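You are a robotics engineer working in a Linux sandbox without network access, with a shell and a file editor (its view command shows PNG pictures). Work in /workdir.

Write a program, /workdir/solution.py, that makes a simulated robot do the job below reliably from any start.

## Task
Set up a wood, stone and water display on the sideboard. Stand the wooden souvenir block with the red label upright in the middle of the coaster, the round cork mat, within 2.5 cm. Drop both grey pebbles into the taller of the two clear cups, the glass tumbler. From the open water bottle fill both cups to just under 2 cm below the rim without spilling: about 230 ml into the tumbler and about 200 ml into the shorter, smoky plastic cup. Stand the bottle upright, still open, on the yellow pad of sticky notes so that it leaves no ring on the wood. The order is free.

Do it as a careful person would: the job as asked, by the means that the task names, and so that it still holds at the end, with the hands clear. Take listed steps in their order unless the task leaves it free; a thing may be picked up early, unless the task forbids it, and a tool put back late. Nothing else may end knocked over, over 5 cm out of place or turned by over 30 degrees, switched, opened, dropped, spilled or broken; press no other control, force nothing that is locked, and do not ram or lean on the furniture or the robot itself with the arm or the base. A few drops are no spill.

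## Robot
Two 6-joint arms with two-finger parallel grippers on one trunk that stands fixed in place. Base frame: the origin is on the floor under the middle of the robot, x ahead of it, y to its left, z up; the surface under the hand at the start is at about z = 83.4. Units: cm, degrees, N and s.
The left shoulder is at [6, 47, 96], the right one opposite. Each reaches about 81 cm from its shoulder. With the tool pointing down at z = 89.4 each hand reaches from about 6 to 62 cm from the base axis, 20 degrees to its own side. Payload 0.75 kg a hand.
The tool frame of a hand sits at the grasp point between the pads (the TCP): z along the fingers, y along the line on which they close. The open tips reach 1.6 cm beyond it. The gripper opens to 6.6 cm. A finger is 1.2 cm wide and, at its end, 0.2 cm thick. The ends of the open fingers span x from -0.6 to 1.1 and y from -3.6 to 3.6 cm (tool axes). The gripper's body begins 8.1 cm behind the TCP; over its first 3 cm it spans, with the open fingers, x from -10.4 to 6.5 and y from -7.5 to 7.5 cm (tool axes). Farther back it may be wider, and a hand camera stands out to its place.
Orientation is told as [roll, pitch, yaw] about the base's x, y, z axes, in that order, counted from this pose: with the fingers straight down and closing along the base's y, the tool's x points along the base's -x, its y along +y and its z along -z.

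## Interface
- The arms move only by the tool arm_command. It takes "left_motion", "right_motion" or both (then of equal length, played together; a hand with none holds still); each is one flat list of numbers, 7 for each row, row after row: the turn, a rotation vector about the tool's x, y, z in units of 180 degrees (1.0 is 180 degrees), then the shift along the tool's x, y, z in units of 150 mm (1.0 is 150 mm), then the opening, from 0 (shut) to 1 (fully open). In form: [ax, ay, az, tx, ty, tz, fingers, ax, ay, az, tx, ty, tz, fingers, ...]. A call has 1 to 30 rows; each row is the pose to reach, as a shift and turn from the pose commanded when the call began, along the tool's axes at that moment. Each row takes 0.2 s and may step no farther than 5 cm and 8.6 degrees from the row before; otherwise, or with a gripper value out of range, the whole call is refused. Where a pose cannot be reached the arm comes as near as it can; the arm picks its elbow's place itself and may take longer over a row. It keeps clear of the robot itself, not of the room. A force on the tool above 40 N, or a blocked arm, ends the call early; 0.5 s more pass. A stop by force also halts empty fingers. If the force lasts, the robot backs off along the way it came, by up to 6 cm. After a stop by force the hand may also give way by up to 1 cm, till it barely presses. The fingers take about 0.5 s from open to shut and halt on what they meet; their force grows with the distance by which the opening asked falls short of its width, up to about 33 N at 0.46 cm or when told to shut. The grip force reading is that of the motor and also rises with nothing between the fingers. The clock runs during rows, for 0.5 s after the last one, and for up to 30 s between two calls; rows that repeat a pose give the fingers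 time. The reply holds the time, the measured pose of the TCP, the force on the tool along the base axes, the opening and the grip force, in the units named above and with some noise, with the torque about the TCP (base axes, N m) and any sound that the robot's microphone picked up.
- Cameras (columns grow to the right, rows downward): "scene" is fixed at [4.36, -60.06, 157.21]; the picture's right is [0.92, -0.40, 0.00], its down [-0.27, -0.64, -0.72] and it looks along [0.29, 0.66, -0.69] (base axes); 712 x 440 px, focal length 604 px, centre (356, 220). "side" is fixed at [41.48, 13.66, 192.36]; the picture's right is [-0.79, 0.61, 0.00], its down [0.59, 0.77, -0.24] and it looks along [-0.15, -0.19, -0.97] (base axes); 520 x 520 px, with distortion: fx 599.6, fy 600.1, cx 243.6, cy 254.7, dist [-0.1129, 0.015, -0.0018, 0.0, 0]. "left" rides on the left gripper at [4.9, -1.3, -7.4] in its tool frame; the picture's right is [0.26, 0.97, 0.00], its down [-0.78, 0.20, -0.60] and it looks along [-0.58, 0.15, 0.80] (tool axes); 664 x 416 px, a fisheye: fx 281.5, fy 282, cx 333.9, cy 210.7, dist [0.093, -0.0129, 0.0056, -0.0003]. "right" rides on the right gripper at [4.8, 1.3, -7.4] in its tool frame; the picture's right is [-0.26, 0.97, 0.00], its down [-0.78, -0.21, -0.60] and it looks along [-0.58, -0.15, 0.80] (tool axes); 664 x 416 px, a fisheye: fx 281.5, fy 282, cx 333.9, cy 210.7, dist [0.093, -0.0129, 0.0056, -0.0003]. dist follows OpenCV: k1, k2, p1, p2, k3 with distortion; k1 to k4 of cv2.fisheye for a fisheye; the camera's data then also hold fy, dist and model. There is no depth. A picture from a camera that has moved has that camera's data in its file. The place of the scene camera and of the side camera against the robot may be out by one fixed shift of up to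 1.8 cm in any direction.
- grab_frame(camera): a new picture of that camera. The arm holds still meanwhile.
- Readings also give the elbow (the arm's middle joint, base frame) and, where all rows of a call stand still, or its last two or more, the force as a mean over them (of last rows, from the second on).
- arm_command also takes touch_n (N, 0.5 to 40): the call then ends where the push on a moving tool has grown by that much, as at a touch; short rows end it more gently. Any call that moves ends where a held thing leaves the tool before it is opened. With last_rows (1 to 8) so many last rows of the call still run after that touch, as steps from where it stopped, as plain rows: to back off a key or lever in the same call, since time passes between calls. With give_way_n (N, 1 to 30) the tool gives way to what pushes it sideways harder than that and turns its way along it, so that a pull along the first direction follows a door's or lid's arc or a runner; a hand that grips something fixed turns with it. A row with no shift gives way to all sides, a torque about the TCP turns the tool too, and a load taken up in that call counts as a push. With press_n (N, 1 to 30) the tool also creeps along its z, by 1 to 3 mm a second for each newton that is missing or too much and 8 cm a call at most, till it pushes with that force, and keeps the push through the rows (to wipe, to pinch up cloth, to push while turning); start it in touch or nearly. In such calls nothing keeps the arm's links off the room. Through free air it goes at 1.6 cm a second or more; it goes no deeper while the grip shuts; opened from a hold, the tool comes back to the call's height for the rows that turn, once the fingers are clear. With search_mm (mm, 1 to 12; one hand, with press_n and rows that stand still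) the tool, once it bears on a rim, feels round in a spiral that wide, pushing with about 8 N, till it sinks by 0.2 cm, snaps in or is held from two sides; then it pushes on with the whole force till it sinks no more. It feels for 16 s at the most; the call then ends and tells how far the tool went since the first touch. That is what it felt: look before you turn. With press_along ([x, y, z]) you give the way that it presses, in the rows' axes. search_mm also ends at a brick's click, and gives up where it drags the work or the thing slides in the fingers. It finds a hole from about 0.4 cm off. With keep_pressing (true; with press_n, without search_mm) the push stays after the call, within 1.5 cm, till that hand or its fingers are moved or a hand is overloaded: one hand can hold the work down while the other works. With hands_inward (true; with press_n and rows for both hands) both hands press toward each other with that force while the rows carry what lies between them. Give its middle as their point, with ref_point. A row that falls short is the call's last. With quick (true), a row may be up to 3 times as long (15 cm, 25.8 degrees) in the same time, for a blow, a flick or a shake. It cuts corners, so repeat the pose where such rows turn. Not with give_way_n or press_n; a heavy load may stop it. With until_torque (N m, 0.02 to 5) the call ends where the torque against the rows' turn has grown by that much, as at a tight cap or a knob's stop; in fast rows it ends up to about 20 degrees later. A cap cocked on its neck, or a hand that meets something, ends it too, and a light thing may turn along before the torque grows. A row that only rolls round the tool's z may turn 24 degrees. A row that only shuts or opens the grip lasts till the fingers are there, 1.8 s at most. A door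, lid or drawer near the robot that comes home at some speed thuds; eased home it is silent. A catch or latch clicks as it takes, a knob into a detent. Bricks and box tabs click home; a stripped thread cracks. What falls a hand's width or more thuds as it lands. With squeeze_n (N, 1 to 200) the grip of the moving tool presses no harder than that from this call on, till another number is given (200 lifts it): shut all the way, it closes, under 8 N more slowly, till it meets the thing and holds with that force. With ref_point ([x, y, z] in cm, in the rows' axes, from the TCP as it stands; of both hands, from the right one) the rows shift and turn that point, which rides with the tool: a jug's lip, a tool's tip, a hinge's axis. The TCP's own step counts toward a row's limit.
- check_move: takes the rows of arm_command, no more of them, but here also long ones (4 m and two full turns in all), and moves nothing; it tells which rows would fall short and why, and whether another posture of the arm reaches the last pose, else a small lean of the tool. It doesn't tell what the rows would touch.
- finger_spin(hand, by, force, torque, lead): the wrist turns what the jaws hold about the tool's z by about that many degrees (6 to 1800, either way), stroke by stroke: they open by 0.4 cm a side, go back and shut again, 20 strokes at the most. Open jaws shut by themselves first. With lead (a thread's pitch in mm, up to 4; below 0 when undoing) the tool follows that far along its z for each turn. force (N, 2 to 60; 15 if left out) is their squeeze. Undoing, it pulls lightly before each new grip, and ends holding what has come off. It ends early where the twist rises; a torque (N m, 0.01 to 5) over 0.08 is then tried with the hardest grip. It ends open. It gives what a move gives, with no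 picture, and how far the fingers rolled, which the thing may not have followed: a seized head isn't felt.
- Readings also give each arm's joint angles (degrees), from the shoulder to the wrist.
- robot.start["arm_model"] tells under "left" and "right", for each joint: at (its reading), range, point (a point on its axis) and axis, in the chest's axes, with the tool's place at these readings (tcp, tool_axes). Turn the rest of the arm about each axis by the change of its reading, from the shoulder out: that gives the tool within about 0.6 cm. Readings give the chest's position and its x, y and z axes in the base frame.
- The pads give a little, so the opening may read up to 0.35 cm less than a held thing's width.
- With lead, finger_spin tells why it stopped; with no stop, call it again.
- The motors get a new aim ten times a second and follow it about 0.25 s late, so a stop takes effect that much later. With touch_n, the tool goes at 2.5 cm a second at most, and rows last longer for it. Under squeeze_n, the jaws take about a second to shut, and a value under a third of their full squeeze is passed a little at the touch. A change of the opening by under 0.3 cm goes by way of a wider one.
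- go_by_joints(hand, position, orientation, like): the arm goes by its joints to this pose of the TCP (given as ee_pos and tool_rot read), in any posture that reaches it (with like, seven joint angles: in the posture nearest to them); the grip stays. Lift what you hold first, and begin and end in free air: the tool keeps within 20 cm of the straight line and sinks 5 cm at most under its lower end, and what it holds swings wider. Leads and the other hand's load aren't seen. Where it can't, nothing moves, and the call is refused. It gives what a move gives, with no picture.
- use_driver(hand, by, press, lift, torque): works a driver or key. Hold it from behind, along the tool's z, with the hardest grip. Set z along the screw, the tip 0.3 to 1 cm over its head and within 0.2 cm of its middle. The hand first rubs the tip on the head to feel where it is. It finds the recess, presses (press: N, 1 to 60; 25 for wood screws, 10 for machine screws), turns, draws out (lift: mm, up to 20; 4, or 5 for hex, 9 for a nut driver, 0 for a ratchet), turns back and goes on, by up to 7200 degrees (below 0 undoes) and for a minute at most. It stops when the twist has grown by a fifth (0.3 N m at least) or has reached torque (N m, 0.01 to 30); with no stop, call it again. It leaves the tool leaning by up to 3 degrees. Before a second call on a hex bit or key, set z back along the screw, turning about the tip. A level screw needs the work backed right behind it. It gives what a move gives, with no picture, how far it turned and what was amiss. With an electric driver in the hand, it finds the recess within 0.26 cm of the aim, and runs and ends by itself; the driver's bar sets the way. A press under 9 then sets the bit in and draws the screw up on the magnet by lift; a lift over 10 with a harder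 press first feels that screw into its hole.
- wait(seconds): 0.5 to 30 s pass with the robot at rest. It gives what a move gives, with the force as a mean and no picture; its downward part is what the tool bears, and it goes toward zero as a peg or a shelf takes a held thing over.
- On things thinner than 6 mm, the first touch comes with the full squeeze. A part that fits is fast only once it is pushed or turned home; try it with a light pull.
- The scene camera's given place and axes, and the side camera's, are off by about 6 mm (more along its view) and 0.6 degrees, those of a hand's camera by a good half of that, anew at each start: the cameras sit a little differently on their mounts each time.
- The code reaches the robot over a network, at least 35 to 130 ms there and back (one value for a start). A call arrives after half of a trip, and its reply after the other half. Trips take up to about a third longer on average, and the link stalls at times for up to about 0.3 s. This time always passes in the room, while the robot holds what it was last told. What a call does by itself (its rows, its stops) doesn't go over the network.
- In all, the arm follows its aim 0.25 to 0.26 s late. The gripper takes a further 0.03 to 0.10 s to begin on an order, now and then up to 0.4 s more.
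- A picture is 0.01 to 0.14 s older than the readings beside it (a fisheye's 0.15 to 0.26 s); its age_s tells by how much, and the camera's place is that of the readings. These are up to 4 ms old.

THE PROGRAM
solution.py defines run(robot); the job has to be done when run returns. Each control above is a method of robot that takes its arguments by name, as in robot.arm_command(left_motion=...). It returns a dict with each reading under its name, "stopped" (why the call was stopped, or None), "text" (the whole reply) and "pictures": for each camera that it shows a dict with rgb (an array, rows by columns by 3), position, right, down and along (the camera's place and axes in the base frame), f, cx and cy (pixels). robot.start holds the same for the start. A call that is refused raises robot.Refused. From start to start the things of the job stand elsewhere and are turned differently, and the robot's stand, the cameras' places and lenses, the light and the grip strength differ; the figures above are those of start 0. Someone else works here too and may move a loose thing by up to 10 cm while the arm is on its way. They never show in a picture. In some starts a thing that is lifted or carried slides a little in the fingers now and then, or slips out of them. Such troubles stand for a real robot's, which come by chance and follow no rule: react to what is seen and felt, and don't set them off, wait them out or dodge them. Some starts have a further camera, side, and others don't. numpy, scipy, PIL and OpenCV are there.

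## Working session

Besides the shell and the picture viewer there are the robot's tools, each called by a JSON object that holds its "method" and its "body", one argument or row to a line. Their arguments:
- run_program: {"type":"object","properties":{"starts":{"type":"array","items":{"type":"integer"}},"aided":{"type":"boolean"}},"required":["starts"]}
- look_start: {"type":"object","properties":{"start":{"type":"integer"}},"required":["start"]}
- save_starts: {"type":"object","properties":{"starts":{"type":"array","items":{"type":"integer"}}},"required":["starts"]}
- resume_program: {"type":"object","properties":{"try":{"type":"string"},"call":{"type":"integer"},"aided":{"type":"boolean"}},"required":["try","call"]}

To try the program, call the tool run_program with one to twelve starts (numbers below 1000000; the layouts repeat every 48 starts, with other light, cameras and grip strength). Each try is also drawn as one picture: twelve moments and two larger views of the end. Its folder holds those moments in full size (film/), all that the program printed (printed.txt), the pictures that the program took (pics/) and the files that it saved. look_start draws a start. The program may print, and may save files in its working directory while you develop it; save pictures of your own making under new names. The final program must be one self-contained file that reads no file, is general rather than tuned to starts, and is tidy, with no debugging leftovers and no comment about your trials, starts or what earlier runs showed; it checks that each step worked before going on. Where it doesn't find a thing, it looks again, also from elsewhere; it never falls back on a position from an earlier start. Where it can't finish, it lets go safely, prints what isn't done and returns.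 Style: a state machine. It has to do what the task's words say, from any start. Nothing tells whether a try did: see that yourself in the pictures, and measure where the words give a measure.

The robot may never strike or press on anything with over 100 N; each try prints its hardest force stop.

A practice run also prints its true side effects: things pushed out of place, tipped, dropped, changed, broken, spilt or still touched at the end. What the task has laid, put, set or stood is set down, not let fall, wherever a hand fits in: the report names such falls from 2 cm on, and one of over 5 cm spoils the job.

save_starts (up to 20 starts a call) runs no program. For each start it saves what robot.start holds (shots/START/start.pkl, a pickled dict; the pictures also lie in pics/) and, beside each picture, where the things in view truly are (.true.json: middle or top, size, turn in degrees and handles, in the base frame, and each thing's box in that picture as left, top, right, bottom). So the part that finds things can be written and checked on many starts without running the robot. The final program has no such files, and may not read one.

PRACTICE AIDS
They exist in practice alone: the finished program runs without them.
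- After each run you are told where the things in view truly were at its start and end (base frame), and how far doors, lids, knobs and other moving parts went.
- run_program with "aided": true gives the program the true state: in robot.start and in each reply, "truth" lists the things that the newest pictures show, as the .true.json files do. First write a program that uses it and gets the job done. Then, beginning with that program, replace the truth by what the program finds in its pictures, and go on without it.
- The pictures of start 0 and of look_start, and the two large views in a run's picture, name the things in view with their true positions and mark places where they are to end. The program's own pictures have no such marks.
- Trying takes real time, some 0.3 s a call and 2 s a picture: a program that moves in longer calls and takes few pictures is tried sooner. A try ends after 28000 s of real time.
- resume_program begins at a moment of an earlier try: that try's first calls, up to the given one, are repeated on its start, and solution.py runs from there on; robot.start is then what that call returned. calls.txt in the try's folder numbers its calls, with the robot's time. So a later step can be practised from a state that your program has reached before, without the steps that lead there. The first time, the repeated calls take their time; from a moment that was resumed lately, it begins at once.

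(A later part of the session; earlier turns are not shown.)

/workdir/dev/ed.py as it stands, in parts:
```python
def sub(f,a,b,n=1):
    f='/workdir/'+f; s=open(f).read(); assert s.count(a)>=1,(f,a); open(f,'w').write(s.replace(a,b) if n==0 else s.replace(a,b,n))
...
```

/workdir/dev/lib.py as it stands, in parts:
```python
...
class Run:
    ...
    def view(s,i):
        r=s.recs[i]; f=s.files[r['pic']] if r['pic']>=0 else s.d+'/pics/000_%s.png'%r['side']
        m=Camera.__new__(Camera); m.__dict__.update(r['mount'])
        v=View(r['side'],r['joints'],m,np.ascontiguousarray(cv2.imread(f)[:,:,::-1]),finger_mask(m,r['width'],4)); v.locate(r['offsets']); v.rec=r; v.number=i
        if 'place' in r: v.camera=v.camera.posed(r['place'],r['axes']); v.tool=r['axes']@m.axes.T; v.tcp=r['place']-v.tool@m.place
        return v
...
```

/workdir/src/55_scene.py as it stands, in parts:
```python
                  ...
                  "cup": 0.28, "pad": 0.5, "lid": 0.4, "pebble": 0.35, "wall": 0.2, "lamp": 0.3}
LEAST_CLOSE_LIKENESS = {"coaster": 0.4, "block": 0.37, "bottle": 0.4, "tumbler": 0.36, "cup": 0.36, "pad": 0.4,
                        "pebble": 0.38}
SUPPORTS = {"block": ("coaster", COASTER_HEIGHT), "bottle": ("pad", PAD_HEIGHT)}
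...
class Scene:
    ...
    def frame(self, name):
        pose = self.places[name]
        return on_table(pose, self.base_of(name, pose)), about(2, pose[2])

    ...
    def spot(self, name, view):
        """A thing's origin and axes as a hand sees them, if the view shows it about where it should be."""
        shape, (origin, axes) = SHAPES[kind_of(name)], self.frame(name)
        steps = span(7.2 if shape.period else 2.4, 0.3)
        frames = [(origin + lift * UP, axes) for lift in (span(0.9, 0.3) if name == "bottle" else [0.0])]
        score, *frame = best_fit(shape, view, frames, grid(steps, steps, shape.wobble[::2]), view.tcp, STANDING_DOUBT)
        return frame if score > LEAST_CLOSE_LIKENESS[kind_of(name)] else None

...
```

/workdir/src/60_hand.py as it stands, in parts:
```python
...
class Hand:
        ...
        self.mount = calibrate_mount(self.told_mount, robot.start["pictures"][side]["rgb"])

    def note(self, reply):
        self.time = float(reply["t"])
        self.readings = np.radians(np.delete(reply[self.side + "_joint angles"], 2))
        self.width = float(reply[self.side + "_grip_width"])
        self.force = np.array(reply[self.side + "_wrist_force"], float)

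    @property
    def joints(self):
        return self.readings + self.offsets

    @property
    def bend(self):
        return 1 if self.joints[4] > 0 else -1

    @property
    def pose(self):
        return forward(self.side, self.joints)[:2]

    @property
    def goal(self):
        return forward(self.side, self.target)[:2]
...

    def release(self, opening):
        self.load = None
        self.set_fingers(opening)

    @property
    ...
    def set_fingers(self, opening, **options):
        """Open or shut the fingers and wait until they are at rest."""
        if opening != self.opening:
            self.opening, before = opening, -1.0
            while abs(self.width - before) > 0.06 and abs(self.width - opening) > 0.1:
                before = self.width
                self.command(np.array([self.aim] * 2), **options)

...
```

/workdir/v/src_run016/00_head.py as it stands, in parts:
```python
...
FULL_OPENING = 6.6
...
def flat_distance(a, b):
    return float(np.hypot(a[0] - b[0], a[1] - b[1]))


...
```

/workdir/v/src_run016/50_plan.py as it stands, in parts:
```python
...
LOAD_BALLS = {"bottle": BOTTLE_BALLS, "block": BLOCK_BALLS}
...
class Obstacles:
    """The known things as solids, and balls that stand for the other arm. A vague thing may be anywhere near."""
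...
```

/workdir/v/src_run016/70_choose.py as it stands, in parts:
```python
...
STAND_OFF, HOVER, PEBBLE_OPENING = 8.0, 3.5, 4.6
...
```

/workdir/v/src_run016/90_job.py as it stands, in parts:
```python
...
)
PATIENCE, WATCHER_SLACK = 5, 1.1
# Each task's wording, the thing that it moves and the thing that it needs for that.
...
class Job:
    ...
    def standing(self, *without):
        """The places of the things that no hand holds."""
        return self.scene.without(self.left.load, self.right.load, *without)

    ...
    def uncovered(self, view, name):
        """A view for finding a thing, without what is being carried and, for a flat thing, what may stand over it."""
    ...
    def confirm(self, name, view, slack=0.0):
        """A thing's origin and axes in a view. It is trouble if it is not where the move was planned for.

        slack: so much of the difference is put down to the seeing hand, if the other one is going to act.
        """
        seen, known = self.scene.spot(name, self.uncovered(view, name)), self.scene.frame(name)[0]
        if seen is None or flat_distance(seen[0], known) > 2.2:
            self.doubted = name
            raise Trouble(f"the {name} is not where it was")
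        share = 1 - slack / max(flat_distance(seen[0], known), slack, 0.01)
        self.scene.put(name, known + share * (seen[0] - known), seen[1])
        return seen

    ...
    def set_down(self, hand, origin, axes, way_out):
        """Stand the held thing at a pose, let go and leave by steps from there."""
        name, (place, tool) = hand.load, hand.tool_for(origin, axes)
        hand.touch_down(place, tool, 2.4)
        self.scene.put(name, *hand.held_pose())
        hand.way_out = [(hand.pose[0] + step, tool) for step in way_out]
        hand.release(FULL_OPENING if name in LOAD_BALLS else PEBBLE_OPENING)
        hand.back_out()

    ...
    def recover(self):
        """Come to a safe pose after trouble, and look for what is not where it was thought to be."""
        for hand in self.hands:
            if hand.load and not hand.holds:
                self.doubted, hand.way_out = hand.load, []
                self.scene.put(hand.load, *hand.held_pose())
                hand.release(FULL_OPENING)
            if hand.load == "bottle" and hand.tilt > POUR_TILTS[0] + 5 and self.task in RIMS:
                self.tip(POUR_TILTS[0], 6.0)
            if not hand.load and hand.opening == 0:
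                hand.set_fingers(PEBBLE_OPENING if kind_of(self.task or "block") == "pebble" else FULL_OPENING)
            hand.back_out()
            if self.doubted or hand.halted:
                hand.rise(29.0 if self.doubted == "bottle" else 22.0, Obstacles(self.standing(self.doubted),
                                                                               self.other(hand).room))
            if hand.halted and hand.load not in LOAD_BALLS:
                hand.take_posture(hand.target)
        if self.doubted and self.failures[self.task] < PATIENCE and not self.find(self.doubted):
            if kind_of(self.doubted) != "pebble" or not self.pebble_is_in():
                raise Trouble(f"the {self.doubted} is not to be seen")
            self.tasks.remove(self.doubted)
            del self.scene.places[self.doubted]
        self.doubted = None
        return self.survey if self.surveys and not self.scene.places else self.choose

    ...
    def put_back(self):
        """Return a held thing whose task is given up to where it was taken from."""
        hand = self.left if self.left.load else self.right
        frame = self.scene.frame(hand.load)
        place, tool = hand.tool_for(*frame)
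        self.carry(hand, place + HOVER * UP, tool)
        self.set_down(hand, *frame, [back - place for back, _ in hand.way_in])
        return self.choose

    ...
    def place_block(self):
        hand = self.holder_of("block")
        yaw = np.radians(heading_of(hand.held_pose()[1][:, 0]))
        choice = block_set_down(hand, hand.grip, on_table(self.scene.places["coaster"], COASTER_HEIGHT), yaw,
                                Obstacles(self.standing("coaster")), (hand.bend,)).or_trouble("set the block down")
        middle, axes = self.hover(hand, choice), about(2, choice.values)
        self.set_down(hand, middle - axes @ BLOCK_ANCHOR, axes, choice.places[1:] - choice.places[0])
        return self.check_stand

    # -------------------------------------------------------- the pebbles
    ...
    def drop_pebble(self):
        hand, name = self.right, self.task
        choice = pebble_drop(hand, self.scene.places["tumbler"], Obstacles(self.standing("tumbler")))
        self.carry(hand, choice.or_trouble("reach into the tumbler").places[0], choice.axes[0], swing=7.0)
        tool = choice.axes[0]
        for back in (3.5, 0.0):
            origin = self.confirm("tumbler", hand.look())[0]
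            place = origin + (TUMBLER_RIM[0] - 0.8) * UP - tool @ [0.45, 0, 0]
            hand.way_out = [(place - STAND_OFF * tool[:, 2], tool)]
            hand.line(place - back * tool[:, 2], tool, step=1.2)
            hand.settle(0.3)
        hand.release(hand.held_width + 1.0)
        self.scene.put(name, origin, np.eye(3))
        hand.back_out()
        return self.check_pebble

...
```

```bash
cd /workdir && pkill -f dev/mock.py; cat dev/ed.py; cat src/70_choose.py src/80_water.py
```

```text
def sub(f,a,b,n=1):
    f='/workdir/'+f; s=open(f).read(); assert s.count(a)>=1,(f,a); open(f,'w').write(s.replace(a,b) if n==0 else s.replace(a,b,n))
def cut(f,a,b,new):
    f='/workdir/'+f; s=open(f).read(); i=s.index(a); j=s.index(b,i) if b else len(s); open(f,'w').write(s[:i]+new+s[j:])
# ---------------------------------------------------------------- choosing poses

GRASP_HEIGHT, CONE_HEIGHT = 10.0, 16.8
STAND_OFF, HOVER, PEBBLE_OPENING = 8.0, 3.5, 4.6
POUR_TILTS = np.array([45.0, 60.0, 70.0, 80.0, 90.0, 102.0])
BLOCK_ANCHOR = np.array([0.0, -0.4, 0.0])
RIMS = {"tumbler": TUMBLER_RIM, "cup": CUP_RIM}
STAND_YAWS = np.arange(-60, 121, 5.0)


def turning(heading, other):
    """What it costs to swing the hand round the bottle from one heading to another."""
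    return (((heading - other + 180) % 360 - 180) / 50) ** 2


class Choice:
    """The cheapest of some candidates, each a row of tool poses, with the values that describe it."""

    def __init__(self, body, obstacles, places, axes, liking, values, bends=(1, -1), near=None):
        rated = [rate(body, obstacles, places, axes, bend) for bend in bends]
        self.costs = np.array([costs for _, costs in rated]) + liking
        if near is not None:
            self.costs += np.array([0.25 * np.linalg.norm(joints[:, 0] - near, axis=1) for joints, _ in rated])
        which, index = np.unravel_index(np.argmin(self.costs), self.costs.shape)
        self.cost, self.values = float(self.costs[which, index]), values[index]
        self.joints, self.places = rated[which][0][index], places[index]
        self.axes = np.broadcast_to(axes, places.shape + (3,))[index]
        self.headings = np.degrees(np.arctan2(axes[:, 0, 1, 2], axes[:, 0, 0, 2]))

    def costs_from(self, headings):
        """What the choice would cost a hand that comes from each of these headings."""
        return (self.costs.min(0) + turning(self.headings, headings[:, None])).min(1)

    def or_trouble(self, what):
        if self.cost > 100:
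            raise Trouble(f"no room to {what}")
        return self


def backed_off(places, axes, *backs):
    """Rows of places that lie so far back along the tool."""
    return places[..., None, :] - np.array(backs)[:, None] * axes[..., None, :, 2]


def viewpoint(hand, name, places, balls, dips, ranges, avoid=(), vague=None):
    """A pose from which a hand's camera has a free sight of a thing, far from the places to avoid."""
    centre = on_table(places[name]) + SHAPES[kind_of(name)].middle
    values = grid(np.arange(-150, 151, 7.5), dips, ranges)
    axes = tool_axes(values[:, 0], values[:, 1])
    tcp = centre - axes @ hand.mount.place - values[:, 2:] * (axes @ hand.mount.rays(hand.mount.centre - [0, 95]))
    eyes = tcp + axes @ hand.mount.place
    heights = np.maximum((centre[2] - TABLE) * np.array([0.35, 1.0, 1.5]), 1.0)
    marks = on_table(places[name]) + np.vstack([dots(FOOTPRINTS[kind_of(name)], height, 6) for height in heights])
    share = np.linspace(0.12, 0.95, 16)[:, None, None, None]
    others = Obstacles({other: pose for other, pose in places.items() if other != name}, balls)
    hidden = np.clip(0.5 - others.distance(marks + (eyes[:, None] - marks) * share).min(0), 0, 1).mean(1)
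    liking = 22 * hidden + 0.12 * (values[:, 2] - ranges[0]) + 0.06 * np.abs(values[:, 1] - dips[0])
    for eye in avoid:
        liking += 6 * np.exp(-(np.linalg.norm(eyes - eye, axis=1) / 12) ** 2)
    return Choice(Body(hand.side, FULL_OPENING), Obstacles(places, balls + [0, 0, 0, 3.0], vague), tcp[:, None],
                  axes[:, None], liking, values, near=hand.joints)


def block_grasps(pose):
    """Tool poses across the block's base or its headstock, with the width that the fingers meet and a cost."""
    grasps = [((0, y, 2.5), dip, 0, 5.0, 0.3 * y + 0.02 * abs(dip - 55)) for y in (1.0, 2.5) for dip in (35, 45, 55, 65)]
    grasps += [((0, HEADSTOCK_Y, 11.0), dip, roll, 1.0, 3.0) for dip in range(30, 151, 15) for roll in (0, 180)]
    spots, dips, rolls, widths, liking = (np.array(column, float) for column in zip(*grasps))
    spin = about(2, pose[2])
    return on_table(pose) + spots @ spin.T, spin @ tool_axes(-90.0, dips, rolls), widths, liking


def block_set_down(hand, grip, spot, yaw, obstacles, bends):
    """How to turn the block so that the hand can stand it on a spot and leave."""
    yaws = yaw + np.radians(np.arange(-90, 91, 15.0))
    spins = about(2, yaws)
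    axes = spins @ grip[1].T
    tcp = spot - spins @ BLOCK_ANCHOR - axes @ grip[0]
    body = Body(hand.side, FULL_OPENING, placed_balls("block", *grip))
    places = np.concatenate([tcp[:, None], backed_off(tcp + UP, axes, STAND_OFF)], 1)
    return Choice(body, obstacles, places, axes[:, None], 1.2 * np.abs(yaws - yaw), yaws, bends)


def block_pick(hand, pose, spot, obstacles):
    """The grasp that suits both the block's place and the spot where it is to stand."""
    places, axes, _, liking = block_grasps(pose)
    corners = on_table(pose) + border(level_corners(2.5, 5, 4)) @ about(2, pose[2]).T
    past_fingers = finger_mask(hand.mount, FULL_OPENING, 4)
    liking += [10 * (1 - sample(past_fingers, hand.mount.carried(tcp - STAND_OFF * tool[:, 2], tool).pixels(corners)).mean())
               for tcp, tool in zip(places, axes)]
    choices = []
    for bend in (1, -1):
        later = [block_set_down(hand, (tool.T @ (on_table(pose) - tcp), tool.T @ about(2, pose[2])), spot, pose[2],
                                obstacles, (bend,)).cost for tcp, tool in zip(places, axes)]
        rows = np.concatenate([backed_off(places, axes, STAND_OFF, STAND_OFF / 2, 0), places[:, None] + HOVER * UP], 1)
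        choices.append(Choice(Body(hand.side, FULL_OPENING), obstacles, rows, axes[:, None], liking + later,
                              np.arange(len(places)), (bend,), hand.joints))
    return min(choices, key=lambda choice: choice.cost)


def pebble_way(origin, axes):
    """Tool places from standing off, down to where the fingertips flank a pebble, and up again with it."""
    tcp = origin - axes @ [0.45, 0, 1.6] + 0.3 * np.linalg.norm(axes[..., :2, 2], axis=-1, keepdims=True) * UP
    return backed_off(tcp, axes, STAND_OFF, 2.5, 0, 0, 0) + np.array([0, 1.0, 1.2, 0, HOVER])[:, None] * UP


def pebble_pick(hand, pose, obstacles):
    values = grid(np.arange(-180, 180, 7.5), [90.0, 80.0, 70.0, 60.0, 50.0, 42.0], [0.0, 180.0])
    axes = tool_axes(*values.T)
    liking = 0.05 * (90 - values[:, 1]) + (values[:, 2] > 0)
    return Choice(Body(hand.side, PEBBLE_OPENING), obstacles, pebble_way(on_table(pose), axes), axes[:, None], liking,
                  values, near=hand.joints)


def pebble_drop(hand, pose, obstacles):
    values = grid(np.arange(-180, 180, 15.0), [90.0, 80.0, 70.0], [0.0, 180.0])
    axes = tool_axes(*values.T)
    tcp = on_table(pose, TUMBLER_RIM[0] - 0.8) - axes @ [0.45, 0, 0]
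    return Choice(Body(hand.side, 3.0), obstacles, backed_off(tcp, axes, STAND_OFF, STAND_OFF / 2, 0), axes[:, None],
                  0.05 * (90 - values[:, 1]), values, (hand.bend,), hand.joints)


def bottle_grip(dip):
    """How the bottle is meant to sit in the fingers."""
    axes = tool_axes(0.0, dip).T
    return axes @ (-GRASP_HEIGHT * UP), axes


def bottle_stand(grip, spot, obstacles, bend, liking=0.0):
    """Tool poses at a bottle that stands on a spot: round its body, round its cone, and standing off."""
    yaws = np.radians(STAND_YAWS)
    axes = about(2, yaws) @ grip[1].T
    tcp = spot - axes @ grip[0]
    cone = tcp + (CONE_HEIGHT - GRASP_HEIGHT) * UP
    back = cone - STAND_OFF * unit(axes[:, :, 2] * [1, 1, 0])
    return Choice(Body("right", FULL_OPENING), obstacles, np.stack([tcp, cone, back], 1), axes[:, None], liking, yaws, (bend,))


def pouring_poses(grip, name, pose, values, tilts):
    """Tool poses that hold the bottle's lip over a cup. Values: the way of the pour, the hand's turn, extra height."""
    way, swivel, extra = (values[..., k, None] for k in range(3))
    tilt, way = np.radians(tilts), np.radians(way)
    toward = np.stack([np.cos(way), np.sin(way), 0 * way], -1)
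    tipping = np.cross(UP, toward) * tilt[:, None]
    bottle = turn(tipping.reshape(-1, 3)).reshape(tipping.shape + (3,)) @ about(2, way + np.radians(swivel))
    height = extra + np.maximum(RIMS[name][0] + 3.2 + 3.8 * np.maximum(np.cos(tilt), 0),
                                BOTTLE_HEIGHT * np.cos(tilt) + 3.2 * np.sin(tilt) + 2.2)
    throw = 1.55 + 0.15 * extra + MOUTH_RADIUS * np.cos(tilt)
    mouth = on_table(pose) + height[..., None] * UP - toward * throw[..., None]
    axes = bottle @ grip[1].T
    return mouth - BOTTLE_HEIGHT * bottle[..., 2] - axes @ grip[0], axes


def pour_choice(grip, name, pose, obstacles, bend, avoid=(), heading=None):
    """From where to pour into a cup. The bottle is tipped mostly by rolling the hand, which the pads hold best."""
    values = grid(np.arange(-180, 180, 7.5), [-115, -102, -90, -78, -65, -52, 52, 65, 78, 90, 102], [0.0, 1.2, 2.5, 4.0])
    places, axes = pouring_poses(grip, name, pose, values, POUR_TILTS)
    body = Body("right", 6.0, placed_balls("bottle", *grip))
    liking = 0.25 * values[:, 2] ** 2 + ((np.abs(values[:, 1]) - 90) / 22) ** 2
    if heading is not None:
        liking += turning(values[:, 0] + values[:, 1], heading)
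    for way in avoid:
        liking += 200 * (np.abs((values[:, 0] - way + 180) % 360 - 180) < 20)
    return Choice(body, obstacles, places, axes, liking, values, (bend,))
# ---------------------------------------------------------------- water

# Each cup's inside: the height and radius of its bottom and of its rim.
INSIDES = {"tumbler": ((1.35, 3.38), (TUMBLER_RIM[0], 3.72)), "cup": ((0.4, 3.35), (CUP_RIM[0], 3.65))}
FREEBOARD, MENISCUS = 1.85, 0.25
TILT_RANGE = (40, 121)
# Shallow water cannot be told from a cup's bottom, so it scores between a clear ring and none.
SHALLOW_SCORE, NOISE_SCORE = 0.27, 0.16


def inner_radius(name, heights):
    return np.interp(heights, *zip(*INSIDES[name]))


def volume_at(name, level):
    (bottom, low), high = INSIDES[name][0], inner_radius(name, level)
    return np.pi * (level - bottom) * (low * low + low * high + high * high) / 3


def level_of(name, volume):
    heights = np.linspace(INSIDES[name][0][0], INSIDES[name][1][0], 50)
    return np.interp(volume, volume_at(name, heights), heights)


def head_table():
    """How high the water stands over the bottle's lip, by degrees of tilt (rows) and ml of content (columns)."""
    cells = grid(span(3.0, 0.2), span(3.0, 0.2), np.arange(0.3, BOTTLE_HEIGHT, 0.2))
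    cells = cells[np.hypot(cells[:, 0], cells[:, 1]) < np.interp(cells[:, 2], [13.3, 19.3], [3.08, 1.1])]
    along, across = cells[:, 2] - BOTTLE_HEIGHT, cells[:, 0] - 1.1
    return np.array([np.sort(along * np.cos(tilt) - across * np.sin(tilt))[::125]
                     for tilt in np.radians(np.arange(*TILT_RANGE))], np.float32)


class Water:
    """Many guesses at how the bottle empties into the cups, weighed by the levels that the pictures show.

    A guess has the bottle's content, the error of its tilt, the ease of its outflow and what each cup has got.
    """

    def __init__(self, count=4000):
        self.heads, self.chance, self.count = head_table(), np.random.default_rng(0), count
        self.content = self.chance.uniform(470, self.heads.shape[1] - 1, count)
        self.bias = self.scatter(1.0)
        self.ease = 25 * np.exp(self.chance.normal(0, 0.25, count))
        self.poured = {name: np.zeros(count) for name in INSIDES}

    def scatter(self, size):
        """Mostly small changes, and a few large ones."""
        return size * self.chance.standard_t(3, self.count).clip(-8, 8)

    def doubt_tilt(self):
        self.bias = 0.5 * self.bias + self.scatter(1.2)

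    def flows(self, tilt):
        rows = np.clip(tilt + self.bias, TILT_RANGE[0], TILT_RANGE[1] - 1) - TILT_RANGE[0]
        columns = np.clip(self.content, 0, self.heads.shape[1] - 1)
        return self.ease * np.maximum(sample(self.heads, np.c_[columns, rows]), 0) ** 1.5

    def run(self, name, tilts, seconds):
        """Let time pass, toward the end of which the tilt goes from one value to another."""
        ramp = seconds - 0.25 - np.array([0.25 + abs(tilts[1] - tilts[0]) / 35, 0])
        for moment in np.arange(0.05, seconds, 0.1):
            out = np.minimum(0.1 * self.flows(np.interp(moment, ramp, tilts)), self.content)
            self.content -= out
            self.poured[name] += out

    def weigh(self, name, levels, scores, calm):
        """Keep the guesses whose level a picture bears out. A calm surface tells more than a ruffled one."""
        more = np.maximum(self.scatter(6.0 if calm else 2.5), -self.poured[name])
        borne_out = np.interp(level_of(name, self.poured[name] + more), levels, np.maximum(scores, NOISE_SCORE))
        weights = np.exp((24 if calm else 14) * borne_out)
        kept = self.chance.choice(self.count, self.count, p=weights / weights.sum())
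        self.poured = {cup: (poured + more * (cup == name))[kept] for cup, poured in self.poured.items()}
        self.content = np.maximum(self.content - more, 0)[kept]
        self.bias = self.bias[kept] + self.scatter(0.25)
        self.ease = self.ease[kept] * np.exp(self.scatter(0.04))

    def running(self, name):
        """Whether enough may have run into a cup to be seen."""
        return np.quantile(self.poured[name], 0.85) > 20

    def missing(self, name):
        return volume_at(name, RIMS[name][0] - FREEBOARD) - float(np.median(self.poured[name]))

    def tilt_for(self, flow):
        """The least tilt at which about so many ml a second would run."""
        tilts = np.arange(POUR_TILTS[0], POUR_TILTS[-1], 0.25)
        flows = np.array([self.flows(tilt)[:400].mean() for tilt in tilts])
        return float(tilts[np.argmax(flows >= flow)] if flows.max() >= flow else tilts[-1])


class Gauge:
    """Reads a cup's level in the pictures of a camera that stands still: a ring that is there, is new and has moved."""

    def __init__(self, name, view, origin, axes):
        camera = view.within(origin, axes).camera
        self.levels = np.arange(INSIDES[name][0][0] - 0.3, RIMS[name][0] - 0.6, 0.05)
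        points, tangents = circle(1.0, 0.0, 90)
        radii, heights = inner_radius(name, self.levels)[:, None, None] - MENISCUS, self.levels[:, None, None]
        rings, self.normals = camera.outline(points * radii + (TABLE + heights) * UP, tangents)
        rim, across = camera.outline(points * (RIMS[name][1] - 0.08) + (TABLE + RIMS[name][0]) * UP, tangents)
        shifts = grid(span(3, 0.25), span(3, 0.25))
        at_rim = edge_agreement(view.field(1.0), rim + shifts[:, None], across).mean(1)
        self.rings = rings + shifts[np.argmax(at_rim - 0.005 * (shifts ** 2).sum(1))]
        self.view, self.middle = view, origin + RIMS[name][0] / 2 * UP
        around = self.rings.mean((0, 1)) + grid(span(70, 0.93), span(70, 0.93))
        self.marks = around[np.argsort(-np.linalg.norm(sample(view.field(1.0), around), axis=1))[:3000]]
        self.first = self.last = log_colours(view.rgb)

    def past(self, room):
        """Where the camera sees past an arm's balls."""
        camera, mask = self.view.camera, self.view.mask.copy()
        for ball, distance in zip(room, np.linalg.norm(room[:, :3] - camera.place, axis=1)):
            if distance < np.linalg.norm(self.middle - camera.place):
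                radius = camera.focal[0] * (ball[3] + 0.3) / distance
                cv2.circle(mask, camera.pixels(ball[:3]).astype(int).tolist(), int(radius), 0, -1)
        return mask

    def steadied(self, view, mask):
        """A picture, laid on the first one: the watching arm creeps, by about what its readings tell."""
        told = view.camera.pixels(self.middle) - self.view.camera.pixels(self.middle)
        shifts, marks = grid(span(2.5, 0.25), span(2.5, 0.25)), self.marks[sample(mask, self.marks) > 0]
        alike = sample(view.field(1.0), marks + told + shifts[:, None]) * sample(self.view.field(1.0), marks)
        x, y = told + shifts[np.argmax(alike.sum((1, 2)) / (len(marks) + 1) - 0.002 * (shifts ** 2).sum(1))]
        return cv2.warpAffine(view.rgb, np.array([[1, 0, -x], [0, 1, -y]]), mask.shape[::-1], flags=cv2.INTER_CUBIC)

    def scores(self, view, room):
        """How well a picture bears out each level. What the pouring arm hides counts neither way."""
        mask = self.past(room)
        now = log_colours(self.steadied(view, mask))
        fields = [edge_field(edge_tensor(now - earlier), 1.0, 0.008) for earlier in (0.0, self.first, self.last)]
        self.last = now
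        agreement = edge_agreement(np.average(fields, 0, (2, 1, 1)).astype(np.float32), self.rings, self.normals)
        scores = np.where(sample(mask, self.rings) > 0, agreement, SHALLOW_SCORE).mean(1)
        return np.where(self.levels > self.levels[0] + 1.0, scores, SHALLOW_SCORE)
```

```bash
cd /workdir && python - <<'E'
exec(open('/workdir/dev/ed.py').read())
sub('src/55_scene.py','"block": 0.37, "bottle": 0.4','"block": 0.39, "bottle": 0.4')
sub('src/55_scene.py','"pebble": 0.38}','"pebble": 0.42}')
J='src/90_job.py'
sub(J,'PATIENCE, WATCHER_SLACK = 5, 1.1','PATIENCE, WATCHER_SLACK = 5, 0.045')
sub(J,'''        slack: so much of the difference is put down to the seeing hand, if the other one is going to act.
        """
        seen, known = self.scene.spot(name, self.uncovered(view, name)), self.scene.frame(name)[0]
        if seen is None or flat_distance(seen[0], known) > 2.2:
''','''        slack: so much difference for each cm of range is put down to the seeing hand, if the other one is to act.
        """
        seen, known = self.scene.spot(name, self.uncovered(view, name)), self.scene.frame(name)[0]
        slack *= np.linalg.norm(view.camera.place - known)
        if seen is None or flat_distance(seen[0], known) > 2.2 + slack / 2:
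''')
sub('src/60_hand.py','''    def release(self, opening):
        self.load = None
        self.set_fingers(opening)
''','''    def release(self):
        """Open the fingers, from a pebble only a little, as they may be inside the tumbler."""
        opening = FULL_OPENING if self.load in LOAD_BALLS else self.held_width + 1.0
        self.load = None
        self.set_fingers(opening)
''')
sub(J,'hand.release(FULL_OPENING if name in LOAD_BALLS else PEBBLE_OPENING)','hand.release()')
sub(J,'hand.release(FULL_OPENING)','hand.release()')
sub(J,'hand.release(hand.held_width + 1.0)','hand.release()')
sub(J,'''                                Obstacles(self.standing("coaster")), (hand.bend,)).or_trouble("set the block down")
''','''                                Obstacles(self.standing("coaster")), (hand.bend,))
        if not choice.has_room:
            self.failures["block"] += 1
            return self.put_back
''')
sub(J,'"""Return a held thing whose task is given up to where it was taken from."""','"""Return a held thing to where it was taken from, to give it up or to take it anew."""')
sub('src/70_choose.py','''    def or_trouble(self, what):
        if self.cost > 100:
''','''    @property
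    def has_room(self):
        return self.cost < 100

    def or_trouble(self, what):
        if not self.has_room:
''')
E
./build.sh && timeout 100 python dev/mock.py 18 1 v move | tail -30 | cut -c1-200; grep -n "class Obstacles" -A75 src/50_plan.py
```

```text
2110 lines
      choice reach into the tumbler cost 0.6 [-120.   90.  180.] q [ 42.  22.  72.  -0.  86. -18.]
  172 == check_pebble pebble 1
  173 == pick_pebble pebble 2
      choice grasp the pebble cost 0.2 [97.5 90.   0. ] q [ 59.  20.  87.   0.  72. -39.]
  195 == drop_pebble pebble 2
      choice reach into the tumbler cost 0.2 [-120.   90.  180.] q [ 42.  21.  74.  -0.  86. -18.]
  206 == check_pebble pebble 2
  207 == pick_bottle tumbler
      choice grasp the bottle cost 3.2 0.96 q [  12.    3.  145.  122.   49. -151.]
  230 == aim_bottle tumbler
      choice pour into the tumbler cost 0.9 [112.5 -78.    1.2] q [  37.   -1.  136. -130.   25.   94.]
      choice watch the tumbler cost 0.5 [-67.5  52.   22. ] q [ 59.  31.  66.   7.  45. -12.]
      choice watch the tumbler cost 0.5 [-67.5  52.   22. ] q [ 59.  31.  66.   7.  45. -12.]
  247 == pour tumbler
  285 == check_level tumbler
  286 == aim_bottle cup
      choice pour into the cup cost 6.7 [ 90.  -52.    2.5] q [ 37.  18.  95. -36.  30.   2.]
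      choice watch the cup cost 1.7 [-30.  45.  30.] q [ 63.  19.  88. -37.  40.  55.]
      choice watch the cup cost 1.7 [-30.  45.  30.] q [ 63.  19.  88. -37.  40.  55.]
  295 == pour cup
  334 == check_level cup
  335 == place_bottle bottle
      choice stand the bottle on the pad cost 0.3 0.7 q [  21.   17.  117.  131.   28. -143.]
      choice watch the pad cost 3.0 [-60.  45.  35.] q [ 53.  25.  79.   9.  31. -12.]
  358 == check_stand bottle
      choice look for the bottle cost 0.7 [52.5 70.  30. ] q [ 18.   5.  75.  11.  84. -34.]
      choice look for the bottle cost 0.8 [-15.  70.  30.] q [ 45.  17.  57. -17.  95.  57.]
  367 == finish None
18/1 ok   t375 cpu 14 pics47 pitch28 tilt46 gap(1.8, 'tumbler', 'pour', 'right') cost(7, 'pour into the cup') 2 (moved coaster) | place_block:coaster is not where it was.
failed 0 of 1
84:class Obstacles:
85-    """The known things as solids, and balls that stand for the other arm. A vague thing may be anywhere near."""
86-
87-    def __init__(self, places, balls=NO_BALLS, vague=None):
88-        self.solids, self.balls = [], balls
89-        self.front = places["wall"][0] - TABLE_DEPTH if "wall" in places else 0.0
90-        for name, (x, y, yaw) in places.items():
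91-            cos, sin = np.cos(yaw), np.sin(yaw)
92-            for dx, dy, half_x, half_y, radius, bottom, top in SOLIDS[kind_of(name)]:
93-                self.solids.append((x + cos * dx - sin * dy, y + sin * dx + cos * dy, cos, sin, half_x, half_y,
94-                                    radius + 10.0 * (name == vague), bottom, top))
95-
96-    def distance(self, points):
97-        x, y, z = np.moveaxis(np.asarray(points - TABLE * UP, np.float32), -1, 0).copy()
98-        nearest = np.full(x.shape, 99.0, np.float32)
99-        for cx, cy, cos, sin, half_x, half_y, radius, bottom, top in np.array(self.solids, np.float32):
100-            u = np.abs((x - cx) * cos + (y - cy) * sin) - half_x
101-            v = np.abs((y - cy) * cos - (x - cx) * sin) - half_y
102-            flat = np.hypot(np.maximum(u, 0), np.maximum(v, 0)) + np.minimum(np.maximum(u, v), 0) - radius
103-            upright = np.maximum(z - top, bottom - z)
104-            nearest = np.minimum(nearest, np.hypot(np.maximum(flat, 0), np.maximum(upright, 0))
105-                                 + np.minimum(np.maximum(flat, upright), 0))
106-        for bx, by, bz, radius in np.array(self.balls - [0, 0, TABLE, 0], np.float32):
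107-            nearest = np.minimum(nearest, np.sqrt((x - bx) ** 2 + (y - by) ** 2 + (z - bz) ** 2) - radius)
108-        return nearest
109-
110-    def gap(self, body, joints):
111-        """How far an arm stays from everything."""
112-        centres = body.centres(joints)
113-        return (np.minimum(self.distance(centres), centres[..., 2] - TABLE + body.leeway) - body.radii).min(-1)
114-
115-    def exposure(self, points):
116-        """How bad it would be to lose a thing at these points: worse high up and past the sideboard's front edge."""
117-        return 0.05 * np.maximum(points[..., 2] - TABLE - 12, 0) + 0.3 * np.clip(self.front + 4 - points[..., 0], 0, 8)
118-
119-
120-def kind_of(name):
121-    return name.split()[0]
122-
123-
124-def strain(gap, spare, wanted=3.0):
125-    """What a pose costs by being near to things or to the arm's limits; over 100 where it will not do."""
126-    return (np.maximum(wanted - gap, 0) ** 2 + 30 * np.maximum(0.8 - gap, 0) + 100 * (gap < 0.1)
127-            + np.maximum(14 - spare, 0) ** 2 / 25 + 1000 * (spare < 2))
128-
129-
130-def jumps(joints):
131-    """Whether a joint would have to swing round between poses that follow each other."""
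132-    return (np.abs(np.diff(joints, axis=-2)) > 1.3).any((-1, -2))
133-
134-
135-def rate(body, obstacles, places, axes, bend):
136-    """Joint angles and cost of candidates, each a row of tool poses."""
137-    joints, spare = inverse(body.side, places, np.broadcast_to(axes, places.shape + (3,)), bend)
138-    costs = np.full(len(joints), 2000.0)
139-    fine = (spare.min(1) >= 2) & ~jumps(joints)
140-    if fine.any():
141-        each = strain(obstacles.gap(body, joints[fine]), spare[fine])
142-        costs[fine] = 0.7 * each.max(1) + 0.3 * each.mean(1)
143-    return joints, costs
144-
145-
146-class Route:
147-    """Finds a short and clear way between two states, which solve turns into joint angles and spare degrees."""
148-
149-    def __init__(self, body, obstacles, ends, solve, jitter, laden):
150-        self.body, self.obstacles, self.ends, self.solve = body, obstacles, np.array(ends), solve
151-        self.jitter, self.laden, self.wanted_gap = jitter, laden, 3.5 if laden else 5.0
152-        joints, spare = solve(self.ends)
153-        self.least_gap, self.least_spare = min(*obstacles.gap(body, joints), 0.8) - 0.25, min(*spare, 1.0) - 1
154-
155-    def judge(self, corners, steps):
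156-        """Cost, joint angles and gaps of ways through rows of corners. A way that will not do costs infinitely."""
157-        share = (np.arange(steps) / steps)[:, None]
158-        legs = corners[:, :-1, None] + np.diff(corners, axis=1)[:, :, None] * share
159-        joints, spare = self.solve(np.concatenate([legs.reshape(len(legs), -1, legs.shape[-1]), corners[:, -1:]], 1))
```

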